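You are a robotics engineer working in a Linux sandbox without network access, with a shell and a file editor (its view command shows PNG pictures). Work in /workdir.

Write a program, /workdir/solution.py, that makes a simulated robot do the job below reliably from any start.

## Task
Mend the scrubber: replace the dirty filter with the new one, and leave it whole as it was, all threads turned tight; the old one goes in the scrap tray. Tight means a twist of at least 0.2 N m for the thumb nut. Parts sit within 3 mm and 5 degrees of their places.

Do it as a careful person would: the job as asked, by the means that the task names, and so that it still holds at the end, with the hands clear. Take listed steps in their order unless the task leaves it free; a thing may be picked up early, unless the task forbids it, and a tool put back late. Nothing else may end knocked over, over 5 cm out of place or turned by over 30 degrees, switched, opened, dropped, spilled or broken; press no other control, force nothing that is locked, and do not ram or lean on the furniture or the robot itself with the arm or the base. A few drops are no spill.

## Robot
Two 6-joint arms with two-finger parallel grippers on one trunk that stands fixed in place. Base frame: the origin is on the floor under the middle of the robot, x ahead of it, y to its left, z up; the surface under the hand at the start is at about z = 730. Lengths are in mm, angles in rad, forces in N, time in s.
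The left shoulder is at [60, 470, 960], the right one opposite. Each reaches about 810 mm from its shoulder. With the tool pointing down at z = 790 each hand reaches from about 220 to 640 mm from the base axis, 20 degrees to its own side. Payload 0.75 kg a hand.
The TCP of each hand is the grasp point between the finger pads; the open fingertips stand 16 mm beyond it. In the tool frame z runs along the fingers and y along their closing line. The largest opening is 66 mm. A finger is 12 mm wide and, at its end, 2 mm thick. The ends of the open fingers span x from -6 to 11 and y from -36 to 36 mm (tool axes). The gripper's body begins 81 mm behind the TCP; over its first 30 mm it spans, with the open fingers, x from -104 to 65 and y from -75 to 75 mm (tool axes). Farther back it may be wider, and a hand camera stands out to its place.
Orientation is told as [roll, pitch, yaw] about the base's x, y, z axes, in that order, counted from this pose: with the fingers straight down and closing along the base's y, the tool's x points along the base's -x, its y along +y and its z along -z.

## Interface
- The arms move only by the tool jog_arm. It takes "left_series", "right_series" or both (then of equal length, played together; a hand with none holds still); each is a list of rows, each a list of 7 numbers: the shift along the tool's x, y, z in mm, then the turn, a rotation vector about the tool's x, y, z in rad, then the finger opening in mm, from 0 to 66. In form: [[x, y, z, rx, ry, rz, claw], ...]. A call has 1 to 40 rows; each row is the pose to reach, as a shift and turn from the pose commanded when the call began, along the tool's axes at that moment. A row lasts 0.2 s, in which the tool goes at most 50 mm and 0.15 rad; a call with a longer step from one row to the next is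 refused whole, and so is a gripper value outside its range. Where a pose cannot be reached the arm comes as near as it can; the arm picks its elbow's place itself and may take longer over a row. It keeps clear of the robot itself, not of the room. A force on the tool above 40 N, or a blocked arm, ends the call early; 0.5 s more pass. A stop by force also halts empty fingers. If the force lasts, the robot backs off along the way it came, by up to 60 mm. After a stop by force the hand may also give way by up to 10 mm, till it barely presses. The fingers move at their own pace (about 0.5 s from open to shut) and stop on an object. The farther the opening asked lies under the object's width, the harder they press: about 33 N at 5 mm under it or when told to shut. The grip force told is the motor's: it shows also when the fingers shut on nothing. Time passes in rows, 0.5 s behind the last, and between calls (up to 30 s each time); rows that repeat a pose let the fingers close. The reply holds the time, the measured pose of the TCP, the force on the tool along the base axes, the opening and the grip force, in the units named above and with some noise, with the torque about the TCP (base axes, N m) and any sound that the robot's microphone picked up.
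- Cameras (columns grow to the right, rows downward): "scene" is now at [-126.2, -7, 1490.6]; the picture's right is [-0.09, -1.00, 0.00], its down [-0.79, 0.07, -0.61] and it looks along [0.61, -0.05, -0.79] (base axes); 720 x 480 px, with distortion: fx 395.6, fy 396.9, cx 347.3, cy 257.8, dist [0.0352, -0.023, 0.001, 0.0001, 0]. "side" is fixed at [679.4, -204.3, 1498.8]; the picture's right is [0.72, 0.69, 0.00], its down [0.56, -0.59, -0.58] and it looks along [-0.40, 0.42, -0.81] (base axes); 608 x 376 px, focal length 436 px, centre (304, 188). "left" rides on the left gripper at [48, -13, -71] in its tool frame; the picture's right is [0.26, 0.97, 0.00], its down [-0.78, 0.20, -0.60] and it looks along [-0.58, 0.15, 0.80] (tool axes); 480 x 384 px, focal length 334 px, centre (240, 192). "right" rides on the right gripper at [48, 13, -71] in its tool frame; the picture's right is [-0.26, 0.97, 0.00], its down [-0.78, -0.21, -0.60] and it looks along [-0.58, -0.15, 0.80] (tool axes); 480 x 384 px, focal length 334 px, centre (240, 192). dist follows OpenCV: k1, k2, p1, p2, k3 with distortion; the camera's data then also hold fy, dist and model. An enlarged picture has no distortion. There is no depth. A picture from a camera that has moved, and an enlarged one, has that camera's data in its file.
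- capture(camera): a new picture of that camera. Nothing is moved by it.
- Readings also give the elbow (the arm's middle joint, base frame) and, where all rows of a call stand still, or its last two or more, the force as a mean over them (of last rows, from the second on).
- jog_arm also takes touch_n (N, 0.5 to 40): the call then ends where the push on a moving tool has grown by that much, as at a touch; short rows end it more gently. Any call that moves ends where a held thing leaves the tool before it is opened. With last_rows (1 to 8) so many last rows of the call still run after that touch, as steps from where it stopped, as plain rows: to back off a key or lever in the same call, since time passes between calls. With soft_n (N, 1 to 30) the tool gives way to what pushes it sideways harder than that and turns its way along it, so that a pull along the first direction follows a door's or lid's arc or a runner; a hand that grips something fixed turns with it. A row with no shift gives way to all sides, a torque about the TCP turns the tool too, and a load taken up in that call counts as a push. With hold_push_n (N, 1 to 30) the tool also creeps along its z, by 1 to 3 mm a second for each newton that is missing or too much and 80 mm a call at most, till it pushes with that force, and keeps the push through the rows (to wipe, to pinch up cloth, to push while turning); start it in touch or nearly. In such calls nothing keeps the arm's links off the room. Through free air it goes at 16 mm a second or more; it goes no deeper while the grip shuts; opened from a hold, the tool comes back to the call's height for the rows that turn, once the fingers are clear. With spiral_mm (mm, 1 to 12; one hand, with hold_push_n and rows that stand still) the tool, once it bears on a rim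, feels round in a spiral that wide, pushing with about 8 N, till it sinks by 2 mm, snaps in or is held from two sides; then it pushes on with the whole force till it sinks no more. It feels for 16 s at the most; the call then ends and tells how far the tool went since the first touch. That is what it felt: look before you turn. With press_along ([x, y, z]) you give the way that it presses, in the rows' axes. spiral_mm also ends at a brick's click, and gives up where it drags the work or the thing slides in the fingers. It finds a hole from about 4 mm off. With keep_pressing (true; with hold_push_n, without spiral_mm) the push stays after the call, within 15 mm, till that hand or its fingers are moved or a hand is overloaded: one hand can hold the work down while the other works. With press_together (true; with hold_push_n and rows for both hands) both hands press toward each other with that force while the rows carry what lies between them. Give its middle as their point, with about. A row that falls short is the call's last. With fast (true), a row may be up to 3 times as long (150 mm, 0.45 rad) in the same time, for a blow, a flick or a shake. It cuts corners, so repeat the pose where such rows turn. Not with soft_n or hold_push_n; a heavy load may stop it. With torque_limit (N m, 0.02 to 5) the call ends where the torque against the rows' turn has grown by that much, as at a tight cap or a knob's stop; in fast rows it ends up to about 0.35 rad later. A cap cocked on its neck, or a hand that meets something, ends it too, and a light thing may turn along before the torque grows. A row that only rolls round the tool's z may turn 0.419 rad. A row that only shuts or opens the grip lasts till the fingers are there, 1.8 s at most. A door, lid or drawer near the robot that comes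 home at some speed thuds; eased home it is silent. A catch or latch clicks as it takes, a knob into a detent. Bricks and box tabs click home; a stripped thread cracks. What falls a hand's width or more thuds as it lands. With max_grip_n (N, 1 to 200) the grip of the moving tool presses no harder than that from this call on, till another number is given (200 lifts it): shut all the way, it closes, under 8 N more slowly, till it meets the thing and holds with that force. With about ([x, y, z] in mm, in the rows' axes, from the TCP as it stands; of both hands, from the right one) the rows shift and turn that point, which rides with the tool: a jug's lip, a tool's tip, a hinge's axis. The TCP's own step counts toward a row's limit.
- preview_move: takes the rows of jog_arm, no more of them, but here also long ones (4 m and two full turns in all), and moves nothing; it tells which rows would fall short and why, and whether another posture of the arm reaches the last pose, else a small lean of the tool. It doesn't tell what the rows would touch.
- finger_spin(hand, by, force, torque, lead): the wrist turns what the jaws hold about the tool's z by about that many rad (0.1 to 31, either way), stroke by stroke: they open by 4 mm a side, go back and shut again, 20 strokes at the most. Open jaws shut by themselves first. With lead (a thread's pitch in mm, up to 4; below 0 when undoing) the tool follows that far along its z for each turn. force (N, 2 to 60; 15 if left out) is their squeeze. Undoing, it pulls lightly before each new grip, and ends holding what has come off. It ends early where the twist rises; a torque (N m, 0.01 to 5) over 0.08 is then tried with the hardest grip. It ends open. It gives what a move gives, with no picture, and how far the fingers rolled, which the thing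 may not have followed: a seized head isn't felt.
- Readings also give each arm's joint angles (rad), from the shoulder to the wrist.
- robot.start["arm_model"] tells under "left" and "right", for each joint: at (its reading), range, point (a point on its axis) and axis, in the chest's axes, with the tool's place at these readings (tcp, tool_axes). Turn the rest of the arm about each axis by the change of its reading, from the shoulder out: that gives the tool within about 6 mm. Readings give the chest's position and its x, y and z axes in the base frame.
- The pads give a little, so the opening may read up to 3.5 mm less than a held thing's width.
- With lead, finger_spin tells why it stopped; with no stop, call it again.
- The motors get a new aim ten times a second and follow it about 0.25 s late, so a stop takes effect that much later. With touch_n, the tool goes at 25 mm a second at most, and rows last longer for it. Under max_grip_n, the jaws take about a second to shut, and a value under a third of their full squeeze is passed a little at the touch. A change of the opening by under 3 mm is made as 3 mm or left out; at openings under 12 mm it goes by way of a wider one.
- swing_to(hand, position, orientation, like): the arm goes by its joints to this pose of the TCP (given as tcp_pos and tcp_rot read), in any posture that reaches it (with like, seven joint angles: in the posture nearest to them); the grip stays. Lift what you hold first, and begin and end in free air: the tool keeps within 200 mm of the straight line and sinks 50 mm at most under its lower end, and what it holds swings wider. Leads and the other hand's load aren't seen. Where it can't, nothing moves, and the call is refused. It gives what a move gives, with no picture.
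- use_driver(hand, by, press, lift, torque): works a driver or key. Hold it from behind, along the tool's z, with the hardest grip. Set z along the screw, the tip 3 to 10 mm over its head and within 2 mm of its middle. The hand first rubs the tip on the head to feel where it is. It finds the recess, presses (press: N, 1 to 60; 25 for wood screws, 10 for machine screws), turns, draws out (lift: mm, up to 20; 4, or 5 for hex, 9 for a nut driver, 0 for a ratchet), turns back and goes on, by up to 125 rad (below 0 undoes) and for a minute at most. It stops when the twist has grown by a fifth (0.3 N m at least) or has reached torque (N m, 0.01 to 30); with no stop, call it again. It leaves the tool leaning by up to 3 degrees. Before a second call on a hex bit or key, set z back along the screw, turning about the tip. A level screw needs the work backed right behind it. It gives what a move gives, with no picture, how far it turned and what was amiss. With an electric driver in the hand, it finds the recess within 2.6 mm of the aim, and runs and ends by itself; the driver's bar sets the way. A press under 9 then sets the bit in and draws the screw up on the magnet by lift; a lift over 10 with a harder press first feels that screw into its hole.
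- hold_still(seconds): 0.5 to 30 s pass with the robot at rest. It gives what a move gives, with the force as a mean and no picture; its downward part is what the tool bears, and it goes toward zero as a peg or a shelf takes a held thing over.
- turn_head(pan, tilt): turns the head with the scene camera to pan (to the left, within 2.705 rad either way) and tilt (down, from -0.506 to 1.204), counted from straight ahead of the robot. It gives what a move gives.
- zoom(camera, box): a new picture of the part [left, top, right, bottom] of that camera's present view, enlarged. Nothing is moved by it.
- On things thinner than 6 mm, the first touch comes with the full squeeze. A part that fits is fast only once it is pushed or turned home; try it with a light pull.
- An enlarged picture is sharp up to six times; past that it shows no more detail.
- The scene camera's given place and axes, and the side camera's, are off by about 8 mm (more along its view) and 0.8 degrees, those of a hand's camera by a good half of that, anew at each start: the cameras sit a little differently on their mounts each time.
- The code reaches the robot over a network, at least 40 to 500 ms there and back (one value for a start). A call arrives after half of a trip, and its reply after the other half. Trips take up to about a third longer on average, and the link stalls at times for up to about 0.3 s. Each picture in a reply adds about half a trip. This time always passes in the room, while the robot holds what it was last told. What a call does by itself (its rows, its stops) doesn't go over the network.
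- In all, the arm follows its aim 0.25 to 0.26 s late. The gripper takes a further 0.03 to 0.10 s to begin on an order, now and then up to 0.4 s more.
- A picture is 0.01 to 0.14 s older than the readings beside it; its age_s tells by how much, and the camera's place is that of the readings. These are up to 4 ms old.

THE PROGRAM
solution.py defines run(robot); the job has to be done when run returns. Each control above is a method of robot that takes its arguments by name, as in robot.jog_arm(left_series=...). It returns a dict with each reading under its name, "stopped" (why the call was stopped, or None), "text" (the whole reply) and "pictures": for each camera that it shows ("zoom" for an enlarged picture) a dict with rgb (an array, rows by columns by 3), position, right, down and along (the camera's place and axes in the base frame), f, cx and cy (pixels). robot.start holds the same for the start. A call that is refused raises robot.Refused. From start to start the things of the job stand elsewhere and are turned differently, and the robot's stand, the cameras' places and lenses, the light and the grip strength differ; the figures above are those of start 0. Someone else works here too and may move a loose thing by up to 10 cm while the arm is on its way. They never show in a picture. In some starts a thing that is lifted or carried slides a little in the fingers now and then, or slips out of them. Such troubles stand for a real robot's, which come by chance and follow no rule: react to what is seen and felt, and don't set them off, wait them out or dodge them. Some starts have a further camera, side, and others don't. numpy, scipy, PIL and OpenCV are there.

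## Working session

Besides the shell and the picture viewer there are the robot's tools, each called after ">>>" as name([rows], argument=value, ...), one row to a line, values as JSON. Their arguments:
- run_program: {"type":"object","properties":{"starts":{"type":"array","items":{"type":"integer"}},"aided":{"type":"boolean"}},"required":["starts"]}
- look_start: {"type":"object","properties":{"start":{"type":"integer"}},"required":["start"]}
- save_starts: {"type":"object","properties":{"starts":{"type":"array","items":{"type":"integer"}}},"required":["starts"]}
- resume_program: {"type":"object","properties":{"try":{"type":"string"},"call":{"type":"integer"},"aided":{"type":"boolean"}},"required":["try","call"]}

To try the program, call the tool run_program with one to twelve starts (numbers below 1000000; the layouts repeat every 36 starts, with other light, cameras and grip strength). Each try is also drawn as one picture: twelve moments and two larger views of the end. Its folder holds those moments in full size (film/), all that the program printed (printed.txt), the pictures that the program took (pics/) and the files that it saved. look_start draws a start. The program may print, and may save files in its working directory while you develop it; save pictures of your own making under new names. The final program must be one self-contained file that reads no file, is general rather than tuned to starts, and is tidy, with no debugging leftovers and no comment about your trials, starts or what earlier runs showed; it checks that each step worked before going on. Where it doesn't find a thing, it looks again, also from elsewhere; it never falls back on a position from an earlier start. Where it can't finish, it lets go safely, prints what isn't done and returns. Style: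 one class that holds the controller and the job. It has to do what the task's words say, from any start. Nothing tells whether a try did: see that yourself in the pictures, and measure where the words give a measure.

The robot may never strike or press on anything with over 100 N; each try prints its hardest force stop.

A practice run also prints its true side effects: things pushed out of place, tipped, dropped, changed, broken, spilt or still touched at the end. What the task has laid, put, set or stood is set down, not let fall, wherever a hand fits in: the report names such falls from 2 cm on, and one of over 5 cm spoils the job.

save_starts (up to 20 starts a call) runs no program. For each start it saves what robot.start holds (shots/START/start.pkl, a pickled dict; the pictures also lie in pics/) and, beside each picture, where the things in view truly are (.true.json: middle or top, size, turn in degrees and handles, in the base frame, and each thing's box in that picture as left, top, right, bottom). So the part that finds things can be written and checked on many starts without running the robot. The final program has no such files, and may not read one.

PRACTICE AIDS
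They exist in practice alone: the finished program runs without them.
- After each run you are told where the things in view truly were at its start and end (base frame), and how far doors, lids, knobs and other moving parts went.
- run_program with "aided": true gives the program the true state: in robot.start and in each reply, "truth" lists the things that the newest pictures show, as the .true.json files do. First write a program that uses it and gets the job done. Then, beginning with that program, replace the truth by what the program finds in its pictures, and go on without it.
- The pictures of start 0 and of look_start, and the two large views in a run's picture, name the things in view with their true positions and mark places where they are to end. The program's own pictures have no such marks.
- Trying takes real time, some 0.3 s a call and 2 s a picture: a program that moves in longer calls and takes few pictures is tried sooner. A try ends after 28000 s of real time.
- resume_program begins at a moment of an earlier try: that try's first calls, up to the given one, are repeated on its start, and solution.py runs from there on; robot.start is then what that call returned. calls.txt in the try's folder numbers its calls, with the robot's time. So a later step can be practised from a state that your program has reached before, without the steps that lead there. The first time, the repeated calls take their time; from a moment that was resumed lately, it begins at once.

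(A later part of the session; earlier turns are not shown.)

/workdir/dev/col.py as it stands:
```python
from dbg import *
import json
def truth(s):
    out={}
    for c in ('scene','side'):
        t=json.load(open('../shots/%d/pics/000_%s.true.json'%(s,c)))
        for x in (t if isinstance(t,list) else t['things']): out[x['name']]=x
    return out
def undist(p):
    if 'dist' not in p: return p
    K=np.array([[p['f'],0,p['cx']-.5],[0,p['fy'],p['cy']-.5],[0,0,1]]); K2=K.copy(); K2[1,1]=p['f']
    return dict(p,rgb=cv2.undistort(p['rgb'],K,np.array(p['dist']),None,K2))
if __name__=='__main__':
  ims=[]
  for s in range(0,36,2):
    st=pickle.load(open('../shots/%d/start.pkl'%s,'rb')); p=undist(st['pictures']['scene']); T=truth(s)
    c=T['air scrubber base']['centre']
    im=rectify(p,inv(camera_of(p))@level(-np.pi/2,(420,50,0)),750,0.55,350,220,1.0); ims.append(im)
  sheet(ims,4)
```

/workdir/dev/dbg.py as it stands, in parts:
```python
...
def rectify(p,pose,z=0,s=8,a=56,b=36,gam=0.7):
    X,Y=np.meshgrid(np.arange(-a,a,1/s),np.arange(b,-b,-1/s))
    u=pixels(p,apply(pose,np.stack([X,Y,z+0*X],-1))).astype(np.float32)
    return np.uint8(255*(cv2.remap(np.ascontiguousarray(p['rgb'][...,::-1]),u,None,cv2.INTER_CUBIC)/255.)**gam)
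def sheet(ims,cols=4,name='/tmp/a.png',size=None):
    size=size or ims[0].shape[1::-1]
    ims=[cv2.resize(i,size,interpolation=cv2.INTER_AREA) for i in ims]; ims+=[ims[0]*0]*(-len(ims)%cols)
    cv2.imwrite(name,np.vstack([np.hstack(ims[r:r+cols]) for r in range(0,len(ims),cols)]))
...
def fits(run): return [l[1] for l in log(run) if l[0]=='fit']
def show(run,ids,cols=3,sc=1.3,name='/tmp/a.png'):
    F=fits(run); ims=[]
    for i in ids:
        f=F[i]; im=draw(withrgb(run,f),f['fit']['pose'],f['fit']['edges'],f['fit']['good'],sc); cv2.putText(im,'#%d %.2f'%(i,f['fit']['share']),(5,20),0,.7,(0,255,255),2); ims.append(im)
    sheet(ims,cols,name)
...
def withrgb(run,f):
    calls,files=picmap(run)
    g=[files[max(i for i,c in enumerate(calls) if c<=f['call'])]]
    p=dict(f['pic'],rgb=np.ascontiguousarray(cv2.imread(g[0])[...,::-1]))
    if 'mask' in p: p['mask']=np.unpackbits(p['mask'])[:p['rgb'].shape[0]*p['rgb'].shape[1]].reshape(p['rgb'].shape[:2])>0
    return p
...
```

View /tmp/a.png

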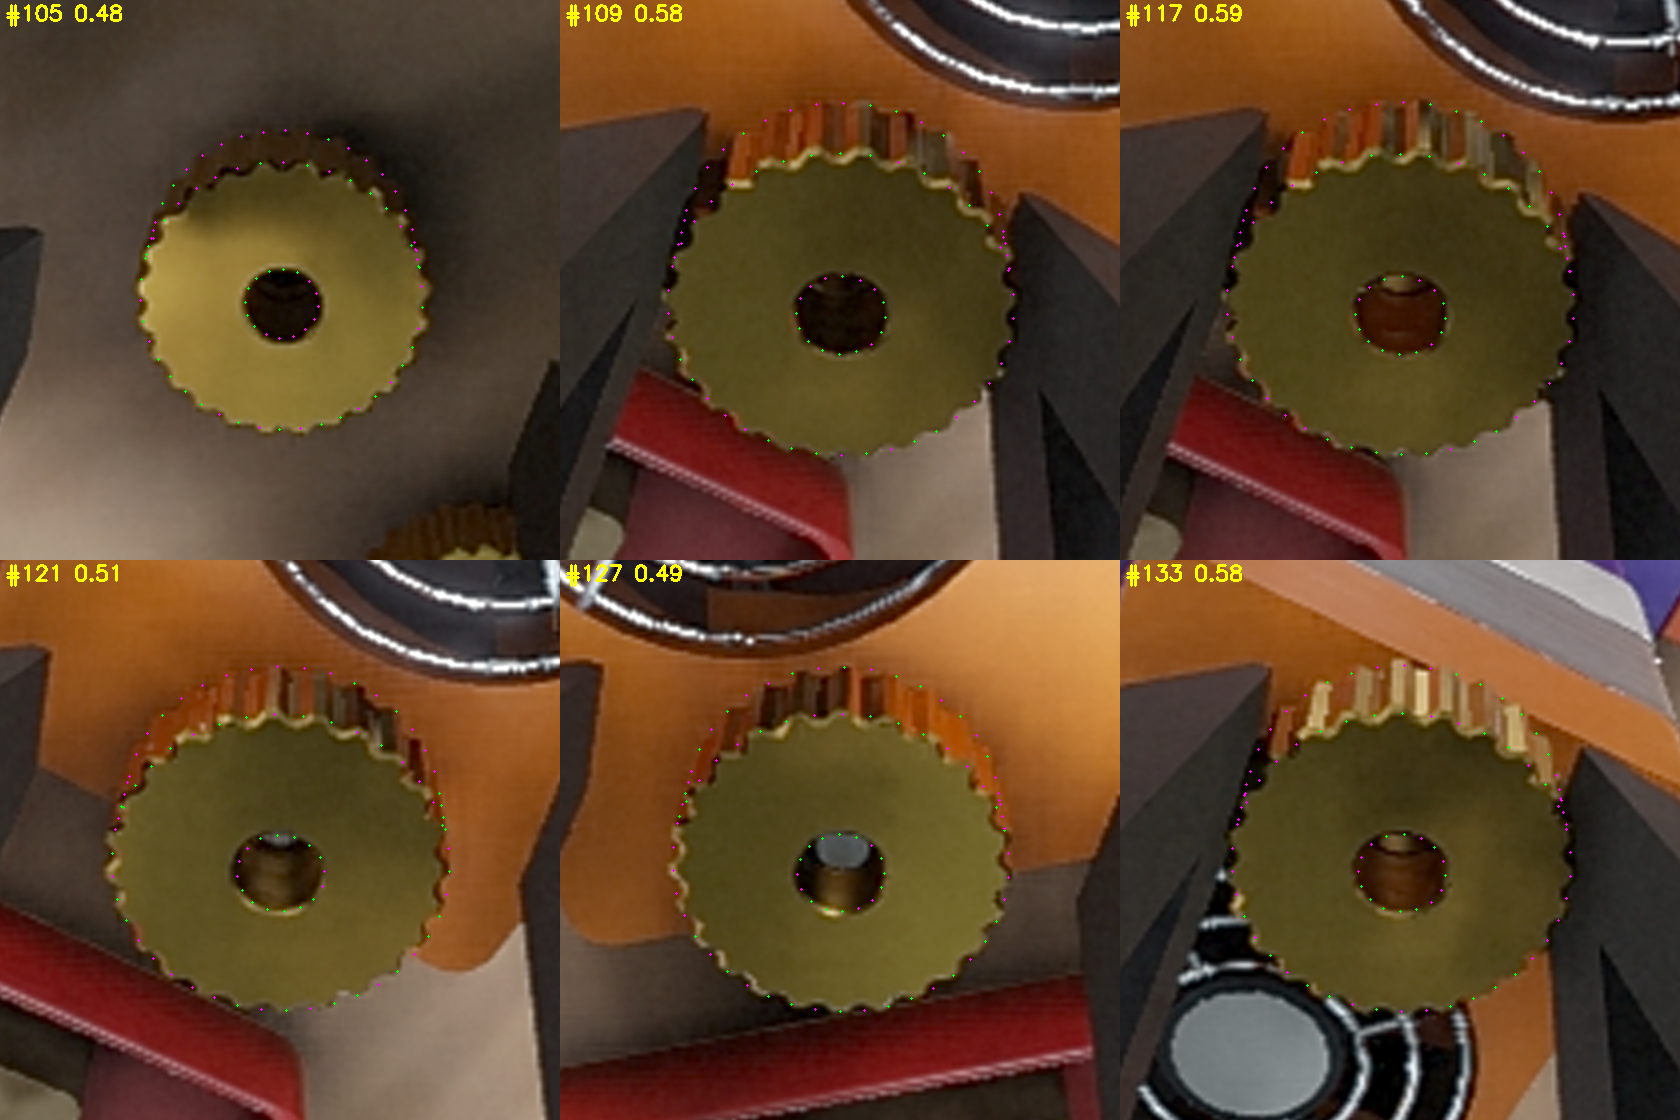

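```bash
cd /workdir/dev && python - <<'E'
from dbg import *
run='013_start36'; F=fits(run); ims=[]
for i in (105,109,127,129):
    f=F[i]; p=withrgb(run,f); pose=f['fit']['pose']
    im=rectify(p,pose,13,24,15,15)
    for r in (3.3,12,13): cv2.circle(im,(360,360),int(r*24),(0,255,0),1)
    ims.append(im)
sheet(ims,2)
E
```

```text
(no output)
```

View /tmp/a.png

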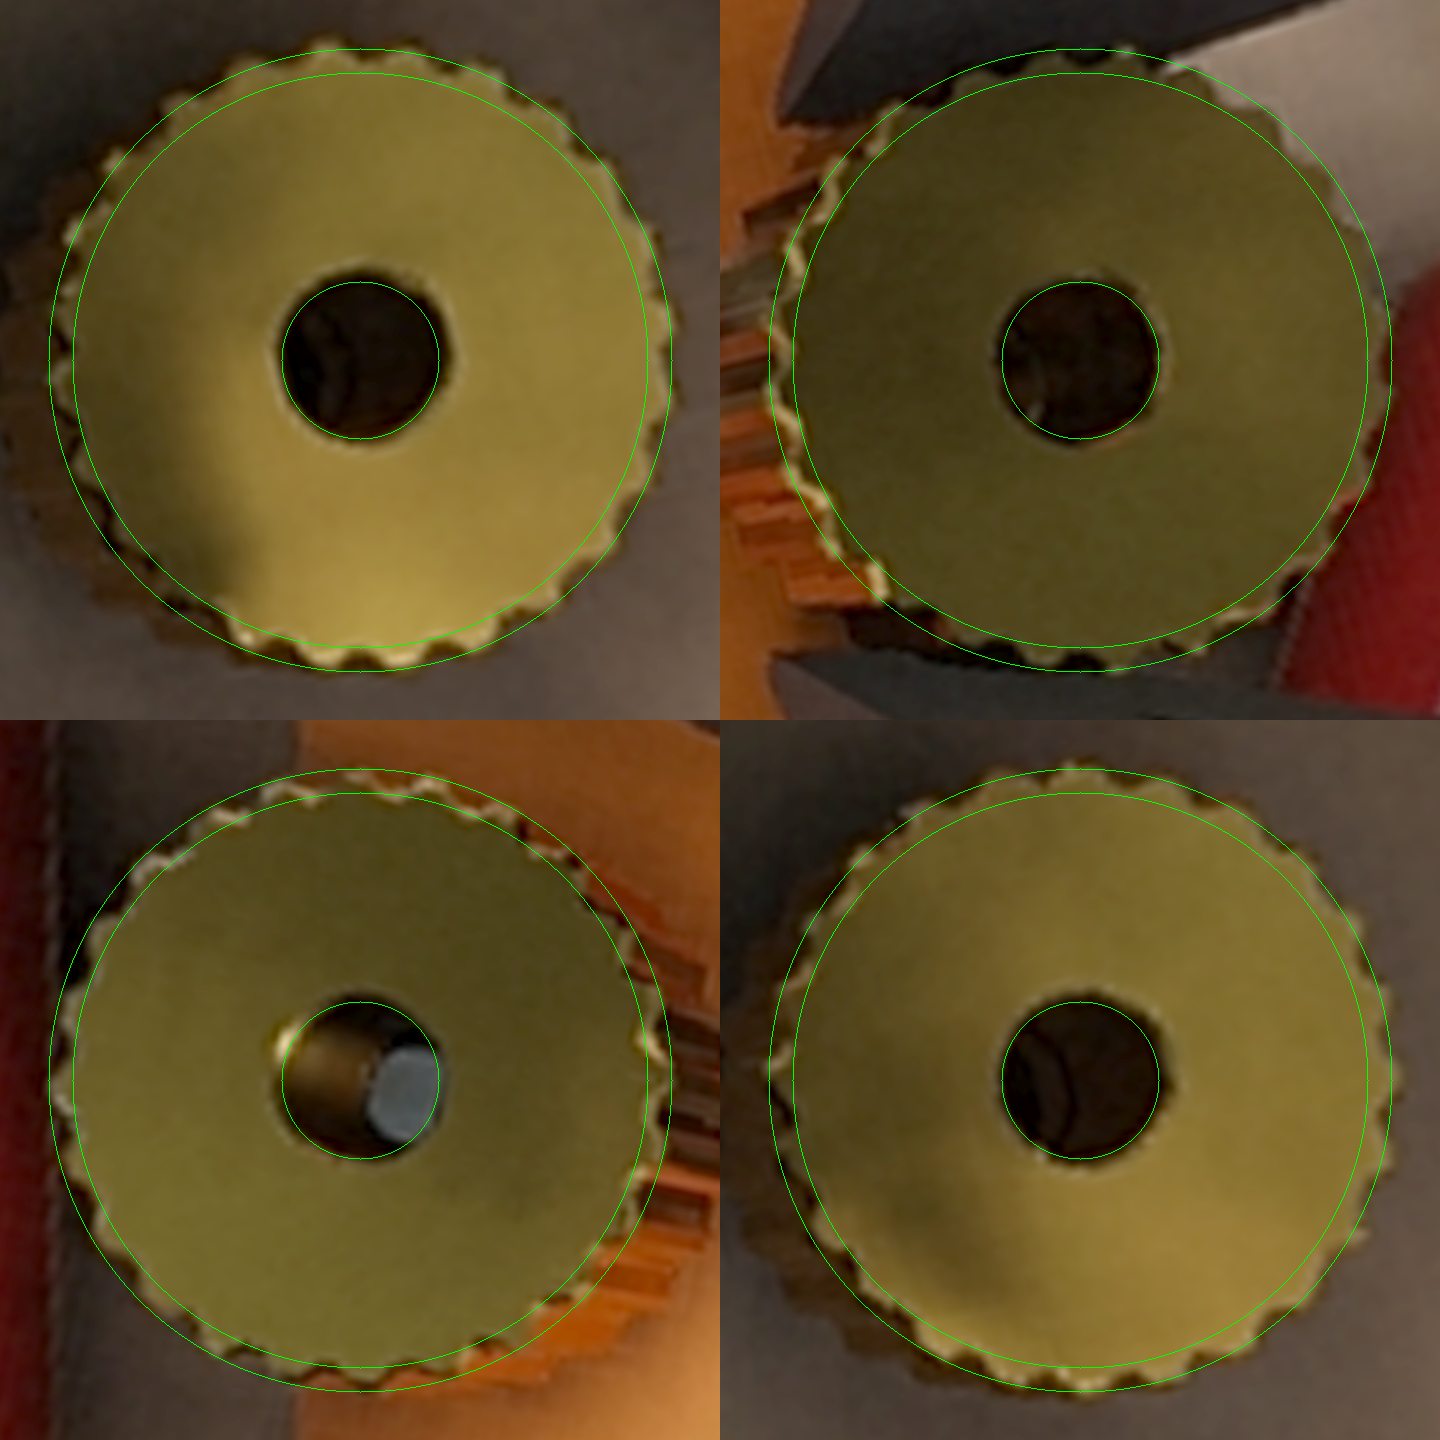

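```bash
cd /workdir/runs/013_start36 && awk '/===== 3/,/===== 9/' trace.txt | cut -c1-170 | grep -v "settle\|spots" | sed 's/  */ /g; s/stopped in row/row/; s/the force on the tool changed.*/touch/'
```

```text
118 t272 ===== 3 take off the fan
120 t278 sight left True #47 0.74 [-0.6 -0.1 -0.1 -0. 0.7 -0. ] s2 [377.1 88.4 739.4] -90.4 [ 21 2 -4 -62 18 -62]
122 t280 sight left True #48 0.72 [-0.6 -0.2 0.2 -0.1 0.6 0.1] s2 [377.2 88.2 739.4] -90.4 [ 21 2 -4 -61 17 -63]
124 t284 roll J7 -0.632 gap 53.0 33.1 F [-2.4, 3.4, 2.7] M 0.01 [376.3 85.3 828.3]
125 t284 hold fan True #49 0.76 [ 0.1 -0.8 -0.4 -0.2 0.5 0. ] [ 0.1 0. 0.5 -0.3 0.6 0. ]
126 t286 TRUE fan 379,86,829,-90,0
126 t286 move [376.7 85.4 842.1] [ 0.4 0.2 0.3 -0.3 -0.3 -0.3] [1.4, -3.0, -3.6]
127 t288 TRUE fan 379,87,840,-90,0
127 t288 move [376. 86.7 852.9] [ 1.1 -1.2 3.2 -0.3 -0.3 0. ] [1.2, -2.5, -3.7]
128 t290 TRUE fan 379,88,854,-90,0
128 t290 move [376.2 87.2 867.6] [ 0.9 -1.7 -0.7 0. 0. 0.1] [0.5, -2.0, -3.6]
129 t290 hold fan True #50 0.77 [-0. 0. -0.1 0.2 0. 0. ] [ 0.1 0. 0.4 -0.2 0.6 0.1]
130 t290 place fan [266.1 269. 739.4] y-0 t0.0
131 t296 TRUE fan 272,262,783,-1,2
132 t296 hold fan True #56 0.73 [-0. 0. 0.1 -0. -0. -0. ] [ 0.1 0.1 0.5 -0.2 0.6 0. ]
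133 t298 TRUE fan 267,266,782,-1,0
134 t302 STOP row 17 (left hand): touch
134 t302 TRUE fan 267,266,747,-1,0
134 t302 move press [268.1 269. 760.6] [ 0.7 -0.1 -7.9 -0.2 -0.3 0.6] [-1.2, -0.9, 3.9]
137 t305 look left fan True #57 0.82 [-0.4 -0.1 0.6 -0.1 0.5 0.2] [264.9 269.2 740. ] y-1 t0.0
137 t305 ===== 4 take off the cartridge
139 t311 sight left True #58 0.80 [-0.5 -0. -0.1 0.2 -0.2 0.4] s3 [377. 88.7 739.3] -90.1 [ 21 2 -4 -61 17 -63]
141 t313 sight left True #59 0.82 [-0.6 -0.6 0.1 -0.4 0.1 0.2] s4 [377.2 88.6 739.8] -90.1 [ 21 3 -7 -62 19 -64]
143 t317 roll J7 -0.627 gap 53.0 33.0 F [-0.7, 0.3, 7.0] M -0.08 [377.1 85.8 810. ]
144 t317 hold cartridge True #60 0.87 [ 0.4 0. -0.5 -0. -0. 0. ] [ 0.5 0.1 -0.4 0. 0. -0.1]
145 t319 TRUE cart 379,86,808,-90,0
145 t319 move [376.9 86.2 822.1] [ 0.2 -0.1 1.9 0.2 -0. -0.3] [3.0, -3.9, -4.1]
146 t321 TRUE base 379,87,788,-90,2; cart 378,89,820,-90,0; old 379,88,778,-90,2
146 t321 move [376.3 88.4 833.9] [ 0.8 -2.2 2.1 -0.5 -0.1 0.2] [0.8, -1.4, -4.4]
147 t323 TRUE base 379,85,785,-90,0; cart 378,86,834,-90,0; old 379,86,776,-90,0
147 t323 move [375.9 85.9 848.2] [ 1.1 0.3 -0.3 -0.3 -0.1 0.2] [1.5, -0.1, -4.1]
148 t325 TRUE cart 378,87,847,-90,0
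148 t325 move [376.1 86.8 862. ] [ 1. -0.6 0.3 -0. 0. 0. ] [-0.9, 0.1, -3.1]
149 t327 TRUE cart 380,87,861,-90,0
149 t327 move [377.7 86.7 875.1] [-0.6 -0.5 0.9 0.1 -0.1 -0.2] [-0.2, 0.0, -4.2]
150 t327 hold cartridge True #61 0.93 [ 0. -0. -0. -0.1 -0. 0. ] [ 0.6 0.1 -0.4 -0. 0. -0.1]
151 t327 place cartridge [264.9 186.3 739.8] y-0 t0.0
152 t333 TRUE cart 267,178,788,0,1
153 t333 hold cartridge True #67 0.92 [-0. 0. 0. 0. 0. -0.] [ 0.5 0.1 -0.4 -0. 0. -0.1]
154 t335 TRUE cart 266,184,782,0,1
155 t339 STOP row 15 (left hand): touch
155 t339 TRUE cart 267,183,750,0,0
155 t339 move press [268.2 185.8 764.1] [-0.9 0.4 -7.6 -0.2 0.2 0.6] [0.6, 1.7, 3.0]
158 t342 look left cartridge True #68 0.92 [-0.3 0.2 0.3 -0.1 0.2 0. ] [265.5 186.3 739.6] y-1 t0.0
158 t342 ===== 5 lay the dirty filter in the scrap tray
160 t347 sight left True #69 0.77 [-0.1 0.2 -0.1 1. -0.2 -0.1] s13 [376.5 89.1 739.5] -90.1 [ 21 2 -5 -60 18 -64]
162 t350 sight left True #70 0.63 [-0.4 -0.3 -0.2 -0.6 0.1 0. ] s6 [376.8 89. 739.8] -90.1 [ 21 2 -6 -61 18 -64]
165 t355 roll J7 -0.634 gap 52.8 32.6 F [-0.3, -0.7, 3.3] M -0.08 [376.5 86.2 789. ]
166 t355 hold dirty filter True #71 0.80 [ 0.3 -0.2 -0.3 -0.1 -0.1 -0.1] [ 0.5 0.1 0.8 -0.1 0. 0.1]
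167 t358 TRUE old 379,86,790,-90,0
167 t358 move [376.9 85.5 802.7] [-0.2 1. 0.3 -0. -0.2 0.2] [3.5, -4.3, -2.9]
168 t360 TRUE old 379,86,802,-90,0
168 t360 move [376.5 86. 815.1] [ 0.2 0.4 1.6 0. -0. 0.2] [3.3, -3.1, -3.7]
169 t361 TRUE old 378,87,816,-90,0
169 t361 move [375.6 86.9 829. ] [ 1.1 -0.4 0.1 -0.1 -0.1 0.2] [1.8, -2.1, -4.1]
170 t363 TRUE base 379,87,787,-90,2; old 378,88,829,-90,0
170 t363 move [375.5 87.9 842. ] [ 1.1 -1.4 1. -0.3 -0.1 -0.1] [-0.5, -1.1, -4.3]
171 t365 TRUE base 379,85,785,-90,0; old 379,88,843,-90,0
171 t365 move [376.2 86.9 856.1] [ 0.5 -0.5 -0.1 -0.1 -0. -0.3] [-1.4, 0.0, -3.8]
172 t367 TRUE old 380,86,859,-90,0
172 t367 move [377.3 85.8 871.7] [-0.7 0.7 -1.6 0.2 0. 0.1] [-0.8, 0.2, -3.0]
173 t367 hold dirty filter True #72 0.93 [ 0. 0. -0. 0.1 -0. 0. ] [ 0.5 0.1 0.8 -0. -0. 0.1]
175 t375 TRUE old 414,243,788,1,1
176 t375 hold dirty filter True #74 0.88 [-0. 0. 0.1 0. 0.1 0. ] [ 0.4 0.1 0.9 -0. 0.1 0.1]
177 t380 STOP row 18 (left hand): touch
177 t380 TRUE old 412,241,752,1,0
177 t380 move press [412.5 243.6 765.2] [ 1.2 2.4 -7.2 0. -0.1 0.3] [-1.6, 0.2, 3.5]
180 t383 look left dirty filter True #75 0.92 [-0.1 0.1 0.6 -0.2 -0. 0.1] [409.9 243.8 744.4] y0 t0.0
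182 t387 sight left True #76 0.78 [ 1.2 0.4 0.3 0.1 -0. -0.1] s2 [376.2 88.8 740.6] -90.2 [ 22 -2 -2 -61 19 -63]
183 t387 ===== 6 fit the new filter
183 t387 plan new filter right 0 [ 3. 0. 22.3] [371.6 -43.7 742.2] y40 t0.0
186 t396 look right new filter True #78 0.76 [ 1.7 17.4 -1.5 0.3 0.3 -0.2] [361.6 -29.4 740.7] y40 t0.0
188 t399 look right new filter True #79 0.74 [-1. 0.4 -0.5 0.2 0.5 0. ] [360.6 -29.7 740.2] y40 t0.0
189 t402 move [363.6 -26.3 762.3] [-0.7 -1.5 0.3 0. 0.1 -0.1] [0.6, 1.1, 1.4]
193 t407 roll J7 0.274 gap 52.8 32.6 F [4.7, 7.1, -0.2] M 0.03 [363.1 -28. 762.9]
194 t409 TRUE new 361,-37,764,-140,0
194 t409 move [363.5 -27.8 778.7] [-0.4 -0.2 -0.8 -0.2 0.2 0.1] [3.8, 5.6, -3.9]
195 t409 hold new filter True #80 0.78 [ 0.3 -0.3 0.6 0.6 0.2 0. ] [ 0.3 0.1 0.3 0.9 0.3 -0. ]
196 t409 place new filter [241.1 44.2 740.6] y90 t0.0
197 t414 TRUE new 243,38,780,-90,1
198 t414 hold new filter True #82 0.79 [ 0.1 -0.1 -0.1 -0.2 -0.1 -0. ] [ 0.3 0. 0.2 0.7 0.2 -0.1]
199 t419 STOP row 16 (right hand): touch
199 t419 TRUE new 242,39,748,-90,0
199 t419 move press [239. 46.9 763.4] [ 1.8 -0.1 -8.7 -0.1 -0.3 -0.1] [-0.9, -3.2, 0.4]
202 t422 look right new filter True #83 0.74 [-1. 0.2 0. -0. 0.5 -0.1] [238.9 43.3 741.3] y90 t0.0
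202 t422 plan new filter left 0 [ 3. 0. 22.3] [238.9 43.3 741.3] y-90 t0.0
205 t432 look left new filter True #84 0.87 [-0.5 0.7 -1. 0. 0.1 -0.2] [239.7 43.8 740.3] y-90 t0.0
207 t435 look left new filter True #85 0.86 [ 0.3 0.2 -0.1 0.1 0.2 -0.1] [239.9 43.5 740.2] y-90 t0.0
208 t438 move [240.3 38.8 764.5] [-0.5 1.7 -2.1 0.5 -0.1 0. ] [0.3, -1.2, 1.3]
210 t441 roll J7 -0.340 gap 52.8 33.2 F [0.2, 1.0, 6.4] M -0.03 [238.7 41.6 761.9]
211 t442 TRUE new 241,39,762,-90,0
211 t442 move [238.6 41.2 776.1] [ 0.1 0.4 0.8 0.1 0.1 -0.1] [3.1, -4.2, -4.3]
212 t442 hold new filter True #86 0.89 [ 0.3 -1. -0.1 0.3 0.2 0.2] [ 1.6 0.2 0.4 0.4 -0.4 0.3]
213 t446 TRUE new 377,87,860,-90,1
214 t446 hold new filter True #87 0.91 [ 0. -0. -0.1 -0.1 -0. -0. ] [ 1.6 0.2 0.4 0.3 -0.4 0.3]
215 t448 TRUE new 381,85,848,-90,0
216 t449 TRUE new 379,87,844,-90,1
219 t453 TRUE new 379,87,842,-90,1
220 t455 TRUE new 380,85,843,-90,0
222 t460 TRUE new 380,86,832,-90,0
222 t460 move press [377.1 87.2 846.5] [-1.1 0.1 -0.9 0.2 -0.2 -0. ] [1.4, -1.3, 0.9]
223 t462 STOP row 7 (left hand): touch
223 t462 TRUE new 380,86,826,-90,0
223 t462 move press [376.5 87.3 840.6] [ 0.5 -0.2 -14.1 0. -0.3 -0.2] [-4.0, 3.4, -1.2]
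224 t465 TRUE new 379,86,805,-90,1
224 t465 move press [375.9 87.4 819.3] [ 1.2 -0.3 1.3 -0.6 -0.3 0.3] [0.9, -1.6, 1.3]
225 t467 TRUE new 379,86,784,-90,0
225 t467 move press [375.9 87.6 798. ] [ 1.1 -0.4 1.2 -0.5 -0.2 0.2] [0.5, -1.9, 2.2]
226 t470 STOP row 7 (left hand): touch
226 t470 TRUE new 379,86,776,-90,0
226 t470 move press [376.3 87. 790.3] [ 0.8 0.1 -5.8 -0.4 -0.1 0.1] [0.7, 0.0, 2.4]
227 t470 hold new filter True #88 0.81 [-0. 0. 0. 0.1 -0.1 0. ] [ 1.6 0.2 0.4 0.4 -0.5 0.3]
230 t473 sight left True #89 0.64 [-0. 0.4 0.3 0. 0. -0.1] s1 [376.5 88.7 740.5] -90.2 [ 22 0 -3 -61 19 -62]
230 t473 ===== 7 fit the cartridge
230 t473 plan cartridge left 0 [ 3. 0. 24.3] [265.5 186.3 739.6] y-1 t0.0
232 t479 look left cartridge True #90 0.84 [-1.1 0.9 0.3 0.1 0.1 0.1] [264.4 187.2 740. ] y-1 t0.0
235 t484 look left cartridge True #91 0.92 [ 0.1 0. 0.1 0. 0.1 -0. ] [264.5 187.2 740. ] y-1 t0.0
236 t486 move [268. 186.3 765.5] [-0.5 0.8 -1.1 0. 0.3 0.2] [1.3, -0.4, 2.8]
237 t488 roll J7 0.993 gap 53.0 33.0 F [-0.1, 0.2, 6.9] M 0.01 [267.9 186.4 765.1]
238 t490 TRUE cart 266,183,766,0,0
238 t490 move [267.3 186.9 780.9] [ 0.6 -0.4 -0.8 -0. -0.1 -0.1] [0.6, -0.4, -5.6]
239 t490 hold cartridge True #92 0.92 [ 0.3 -0.5 -0.3 0. 0. -0.1] [-0.3 0.2 -1.1 -0. 0.3 0.2]
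240 t495 TRUE cart 378,87,859,-90,1
241 t495 hold cartridge True #93 0.94 [ 0. -0. -0.1 -0.1 -0. -0. ] [-0.3 0.1 -1.2 -0.1 0.3 0.2]
242 t497 TRUE cart 382,85,849,-90,1
243 t498 TRUE cart 378,88,847,-90,1
244 t499 TRUE cart 380,87,847,-90,0
245 t502 TRUE cart 381,84,836,-90,1
245 t502 move press [378. 83.7 851.1] [-1.3 1.9 -2.2 0.5 0.1 0.2] [0.7, 0.7, 2.0]
246 t504 STOP row 7 (left hand): touch
246 t504 TRUE cart 381,84,829,-90,0
246 t504 move press [378.2 82.9 844.1] [ -0.2 0.5 -13. 0.4 0.1 0.2] [0.6, -1.4, 2.6]
247 t507 TRUE cart 380,86,806,-90,1
247 t507 move press [376.8 85. 821.6] [ 1.2 -1.5 2.5 -0.6 -0.3 0.4] [1.8, -1.8, 1.3]
248 t510 STOP row 8 (left hand): touch
248 t510 TRUE cart 380,85,796,-90,0
248 t510 move press [377.1 83.9 811.7] [ 0.9 -0.4 -5.7 -0.5 -0.3 -0.2] [-1.1, 2.1, 1.4]
249 t510 hold cartridge True #94 0.87 [-0. -0. 0. 0. -0. 0.] [-0.3 0.1 -1.2 -0.1 0.3 0.2]
252 t514 sight left True #95 0.76 [ 0.9 0.1 0.2 -0.7 0.1 0.1] s10 [377.2 87.8 740.8] -90.2 [ 22 0 -4 -62 20 -62]
252 t514 ===== 8 fit the fan
252 t514 plan fan left 0 [ 3. 0. 21.8] [264.9 269.2 740. ] y-1 t0.0
254 t519 look left fan True #96 0.80 [-0.7 0.3 0.5 0.1 -0. -0.2] [264.2 269.5 740.5] y-1 t0.0
256 t522 look left fan True #97 0.81 [ 0.4 -0. -0.1 0.1 0.6 0.1] [264.6 269.4 740.4] y-1 t0.0
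257 t524 move [268.4 269.1 762.3] [-0.7 0.2 -0.1 0.1 -0. 0.2] [-2.6, 2.4, 2.3]
258 t526 roll J7 0.812 gap 53.0 32.9 F [-2.2, 1.5, 1.9] M 0.03 [268.7 268.8 762.5]
259 t528 TRUE fan 269,264,765,0,1
259 t528 move [271.2 267.7 780. ] [-2.5 1.2 -2.6 0.3 0.8 -0.2] [0.9, -1.7, -4.6]
260 t528 hold fan True #98 0.71 [ 0.3 -0.5 -0.2 0.1 0.4 0.3] [-0.8 0.1 -0.5 0.2 0.4 0.1]
261 t533 TRUE fan 377,87,854,-90,1
262 t533 hold fan True #99 0.77 [ 0.1 -0. -0.1 -0.1 0.1 0. ] [-0.7 0.1 -0.6 0.1 0.5 0.1]
263 t535 TRUE fan 382,84,845,-90,1
264 t536 TRUE fan 380,87,843,-90,1
266 t539 TRUE fan 382,85,843,-90,1
267 t540 TRUE fan 380,86,842,-90,0
269 t542 TRUE fan 381,84,843,-90,1
271 t547 STOP row 8 (left hand): touch
271 t547 TRUE fan 381,86,840,-90,1
271 t547 move press [378. 84.4 856.1] [-0.2 -0.9 -9.8 0.1 -0.1 -0.2] [-4.2, 4.0, -1.5]
272 t548 TRUE fan 379,86,843,-90,0
272 t548 move [376.7 84.2 859.1] [ 1.1 -0.7 1.1 -0.6 -0.2 -0.1] [-1.5, 1.5, -2.9]
273 t548 hold fan True #100 0.78 [-0. -0. 0. 0. 0. 0.] [-0.7 0.1 -0.6 0.1 0.5 0.1]
274 t550 TRUE fan 380,84,845,-90,0
275 t552 STOP row 6 (left hand): touch
275 t552 TRUE fan 381,82,840,-90,1
275 t552 move press [377.9 80.2 855.4] [-0.1 2.1 -9.2 0.1 0. 0.1] [-0.3, 0.2, 2.1]
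276 t554 TRUE fan 380,85,840,-90,1
276 t554 move [377. 83.6 855.7] [ 0.8 -1.4 4.5 -0.7 -0.6 0.1] [3.8, -4.9, -1.7]
277 t554 hold fan True #101 0.77 [ 0. 0. -0. -0. 0. -0.] [-0.7 0.1 -0.6 0.1 0.5 0.1]
278 t555 TRUE fan 381,87,846,-90,1
279 t556 TRUE fan 380,85,846,-90,1
281 t562 TRUE fan 381,85,832,-90,1
281 t562 move press [377.8 84. 847.6] [-0. 0.9 -1.4 0.4 -0.2 -0.2] [-0.5, -1.0, 2.4]
282 t564 TRUE fan 380,85,815,-90,1
282 t564 move press [377.5 83.6 831.1] [ 0.2 0.2 -3.5 0.1 0.1 -0. ] [-0.6, 0.8, 6.7]
283 t564 hold fan True #102 0.76 [-0. 0. 0. 0.1 0. -0. ] [-0.7 0.1 -0.6 0.1 0.5 0.1]
286 t568 sight left True #103 0.75 [-0.5 0.4 0.3 -0.2 0.7 0.1] s5 [377.7 87.4 741.1] -90.3 [ 22 -1 -5 -62 20 -63]
286 t568 ===== 9 tighten the left nut
```

```bash
cd /workdir/dev && python -c "
from dbg import *
show('013_start36',[2,3,74,75,76,142],3,1.2)"; cat t5.py
```

```text
from col import *
import time, lib
lib.camera_mount=lambda p,told,g: told
def ps(p,S): q=inv(S)@p; return '(%4.0f %4.0f %4.0f)'%(q[0,3],q[1,3],np.degrees(yaw_of(q)))
import sys
for s in (range(36) if len(sys.argv)<2 else map(int,sys.argv[1:])):
    st=pickle.load(open('../shots/%d/start.pkl'%s,'rb')); T=truth(s); t0=time.time()
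    j=Job(SimpleNamespace(start=st)); c=T['air scrubber base']['centre']
    j.note_scrubber(np.r_[np.zeros(24),c[0],c[1],739,-np.pi/2]); S=j.scrubber.pose
    j.tray.pose=shift(c[0]+20,c[1]+165,739); f=T['filter']; j.new.pose=level(np.radians(f['yaw']),(*f['centre'][:2],739))
    out='%2d %d,%d new%s '%(s,c[0],c[1],ps(j.new.pose,S))
    def aside(arm,th,hold):
        arm.load,arm.held=th,inv(hold); th.pose=None
        th.pose=j.free_place(arm,[]); arm.load=None
        return ps(th.pose,S)+('!%.0f'%j.shortfall(arm,th.pose@hold) if j.shortfall(arm,th.pose@hold)>0 else '')
    def plan(th):
        arm,lean,hold=j.plan_grasp(th); g=th.pose@hold
        return arm,hold,'[%s %.2f %.0f r%.0f s%.0f]'%(arm.hand[0],lean,(hold@shift(3,0,TIP))[0,3]*(not th.round),j.room(apply(g,hand_points(j.opening(th))),th),j.shortfall(arm,g))
    try:
        for n in j.nuts: n.stud=None; out+=aside(j.left,n,j.hold_for(n))
        for th in (j.fan,j.cartridge): j.layers.pop(); out+=aside(j.left,th,j.hold_for(th))
        j.layers.pop()
        for k in range(3):
            arm,hold,txt=plan(j.new); out+=txt; j.left.load=None
            arm.load,arm.held=j.new,inv(hold)
            if j.sits_well(arm): break
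            out+=aside(arm,j.new,hold)
        arm.load=None; j.new.pose=None; j.layers=[j.new,j.cartridge,j.fan]
        for th in (j.cartridge,j.fan,*j.nuts):
            txt=plan(th)[2]; th.pose=None
            if not txt.startswith('[l 0.00 0 ') and not txt.startswith('[l 0.00 -0 '): out+=' '+th.name+txt
            if th is j.nuts[0]: th.stud=-36
    except RuntimeError as e: out+=' ERR '+str(e)
    print(out,'far%.0f'%j.shortfall(j.left,j.over_nut(j.nuts[1],36,0,0)),'%.0fs'%(time.time()-t0))
```

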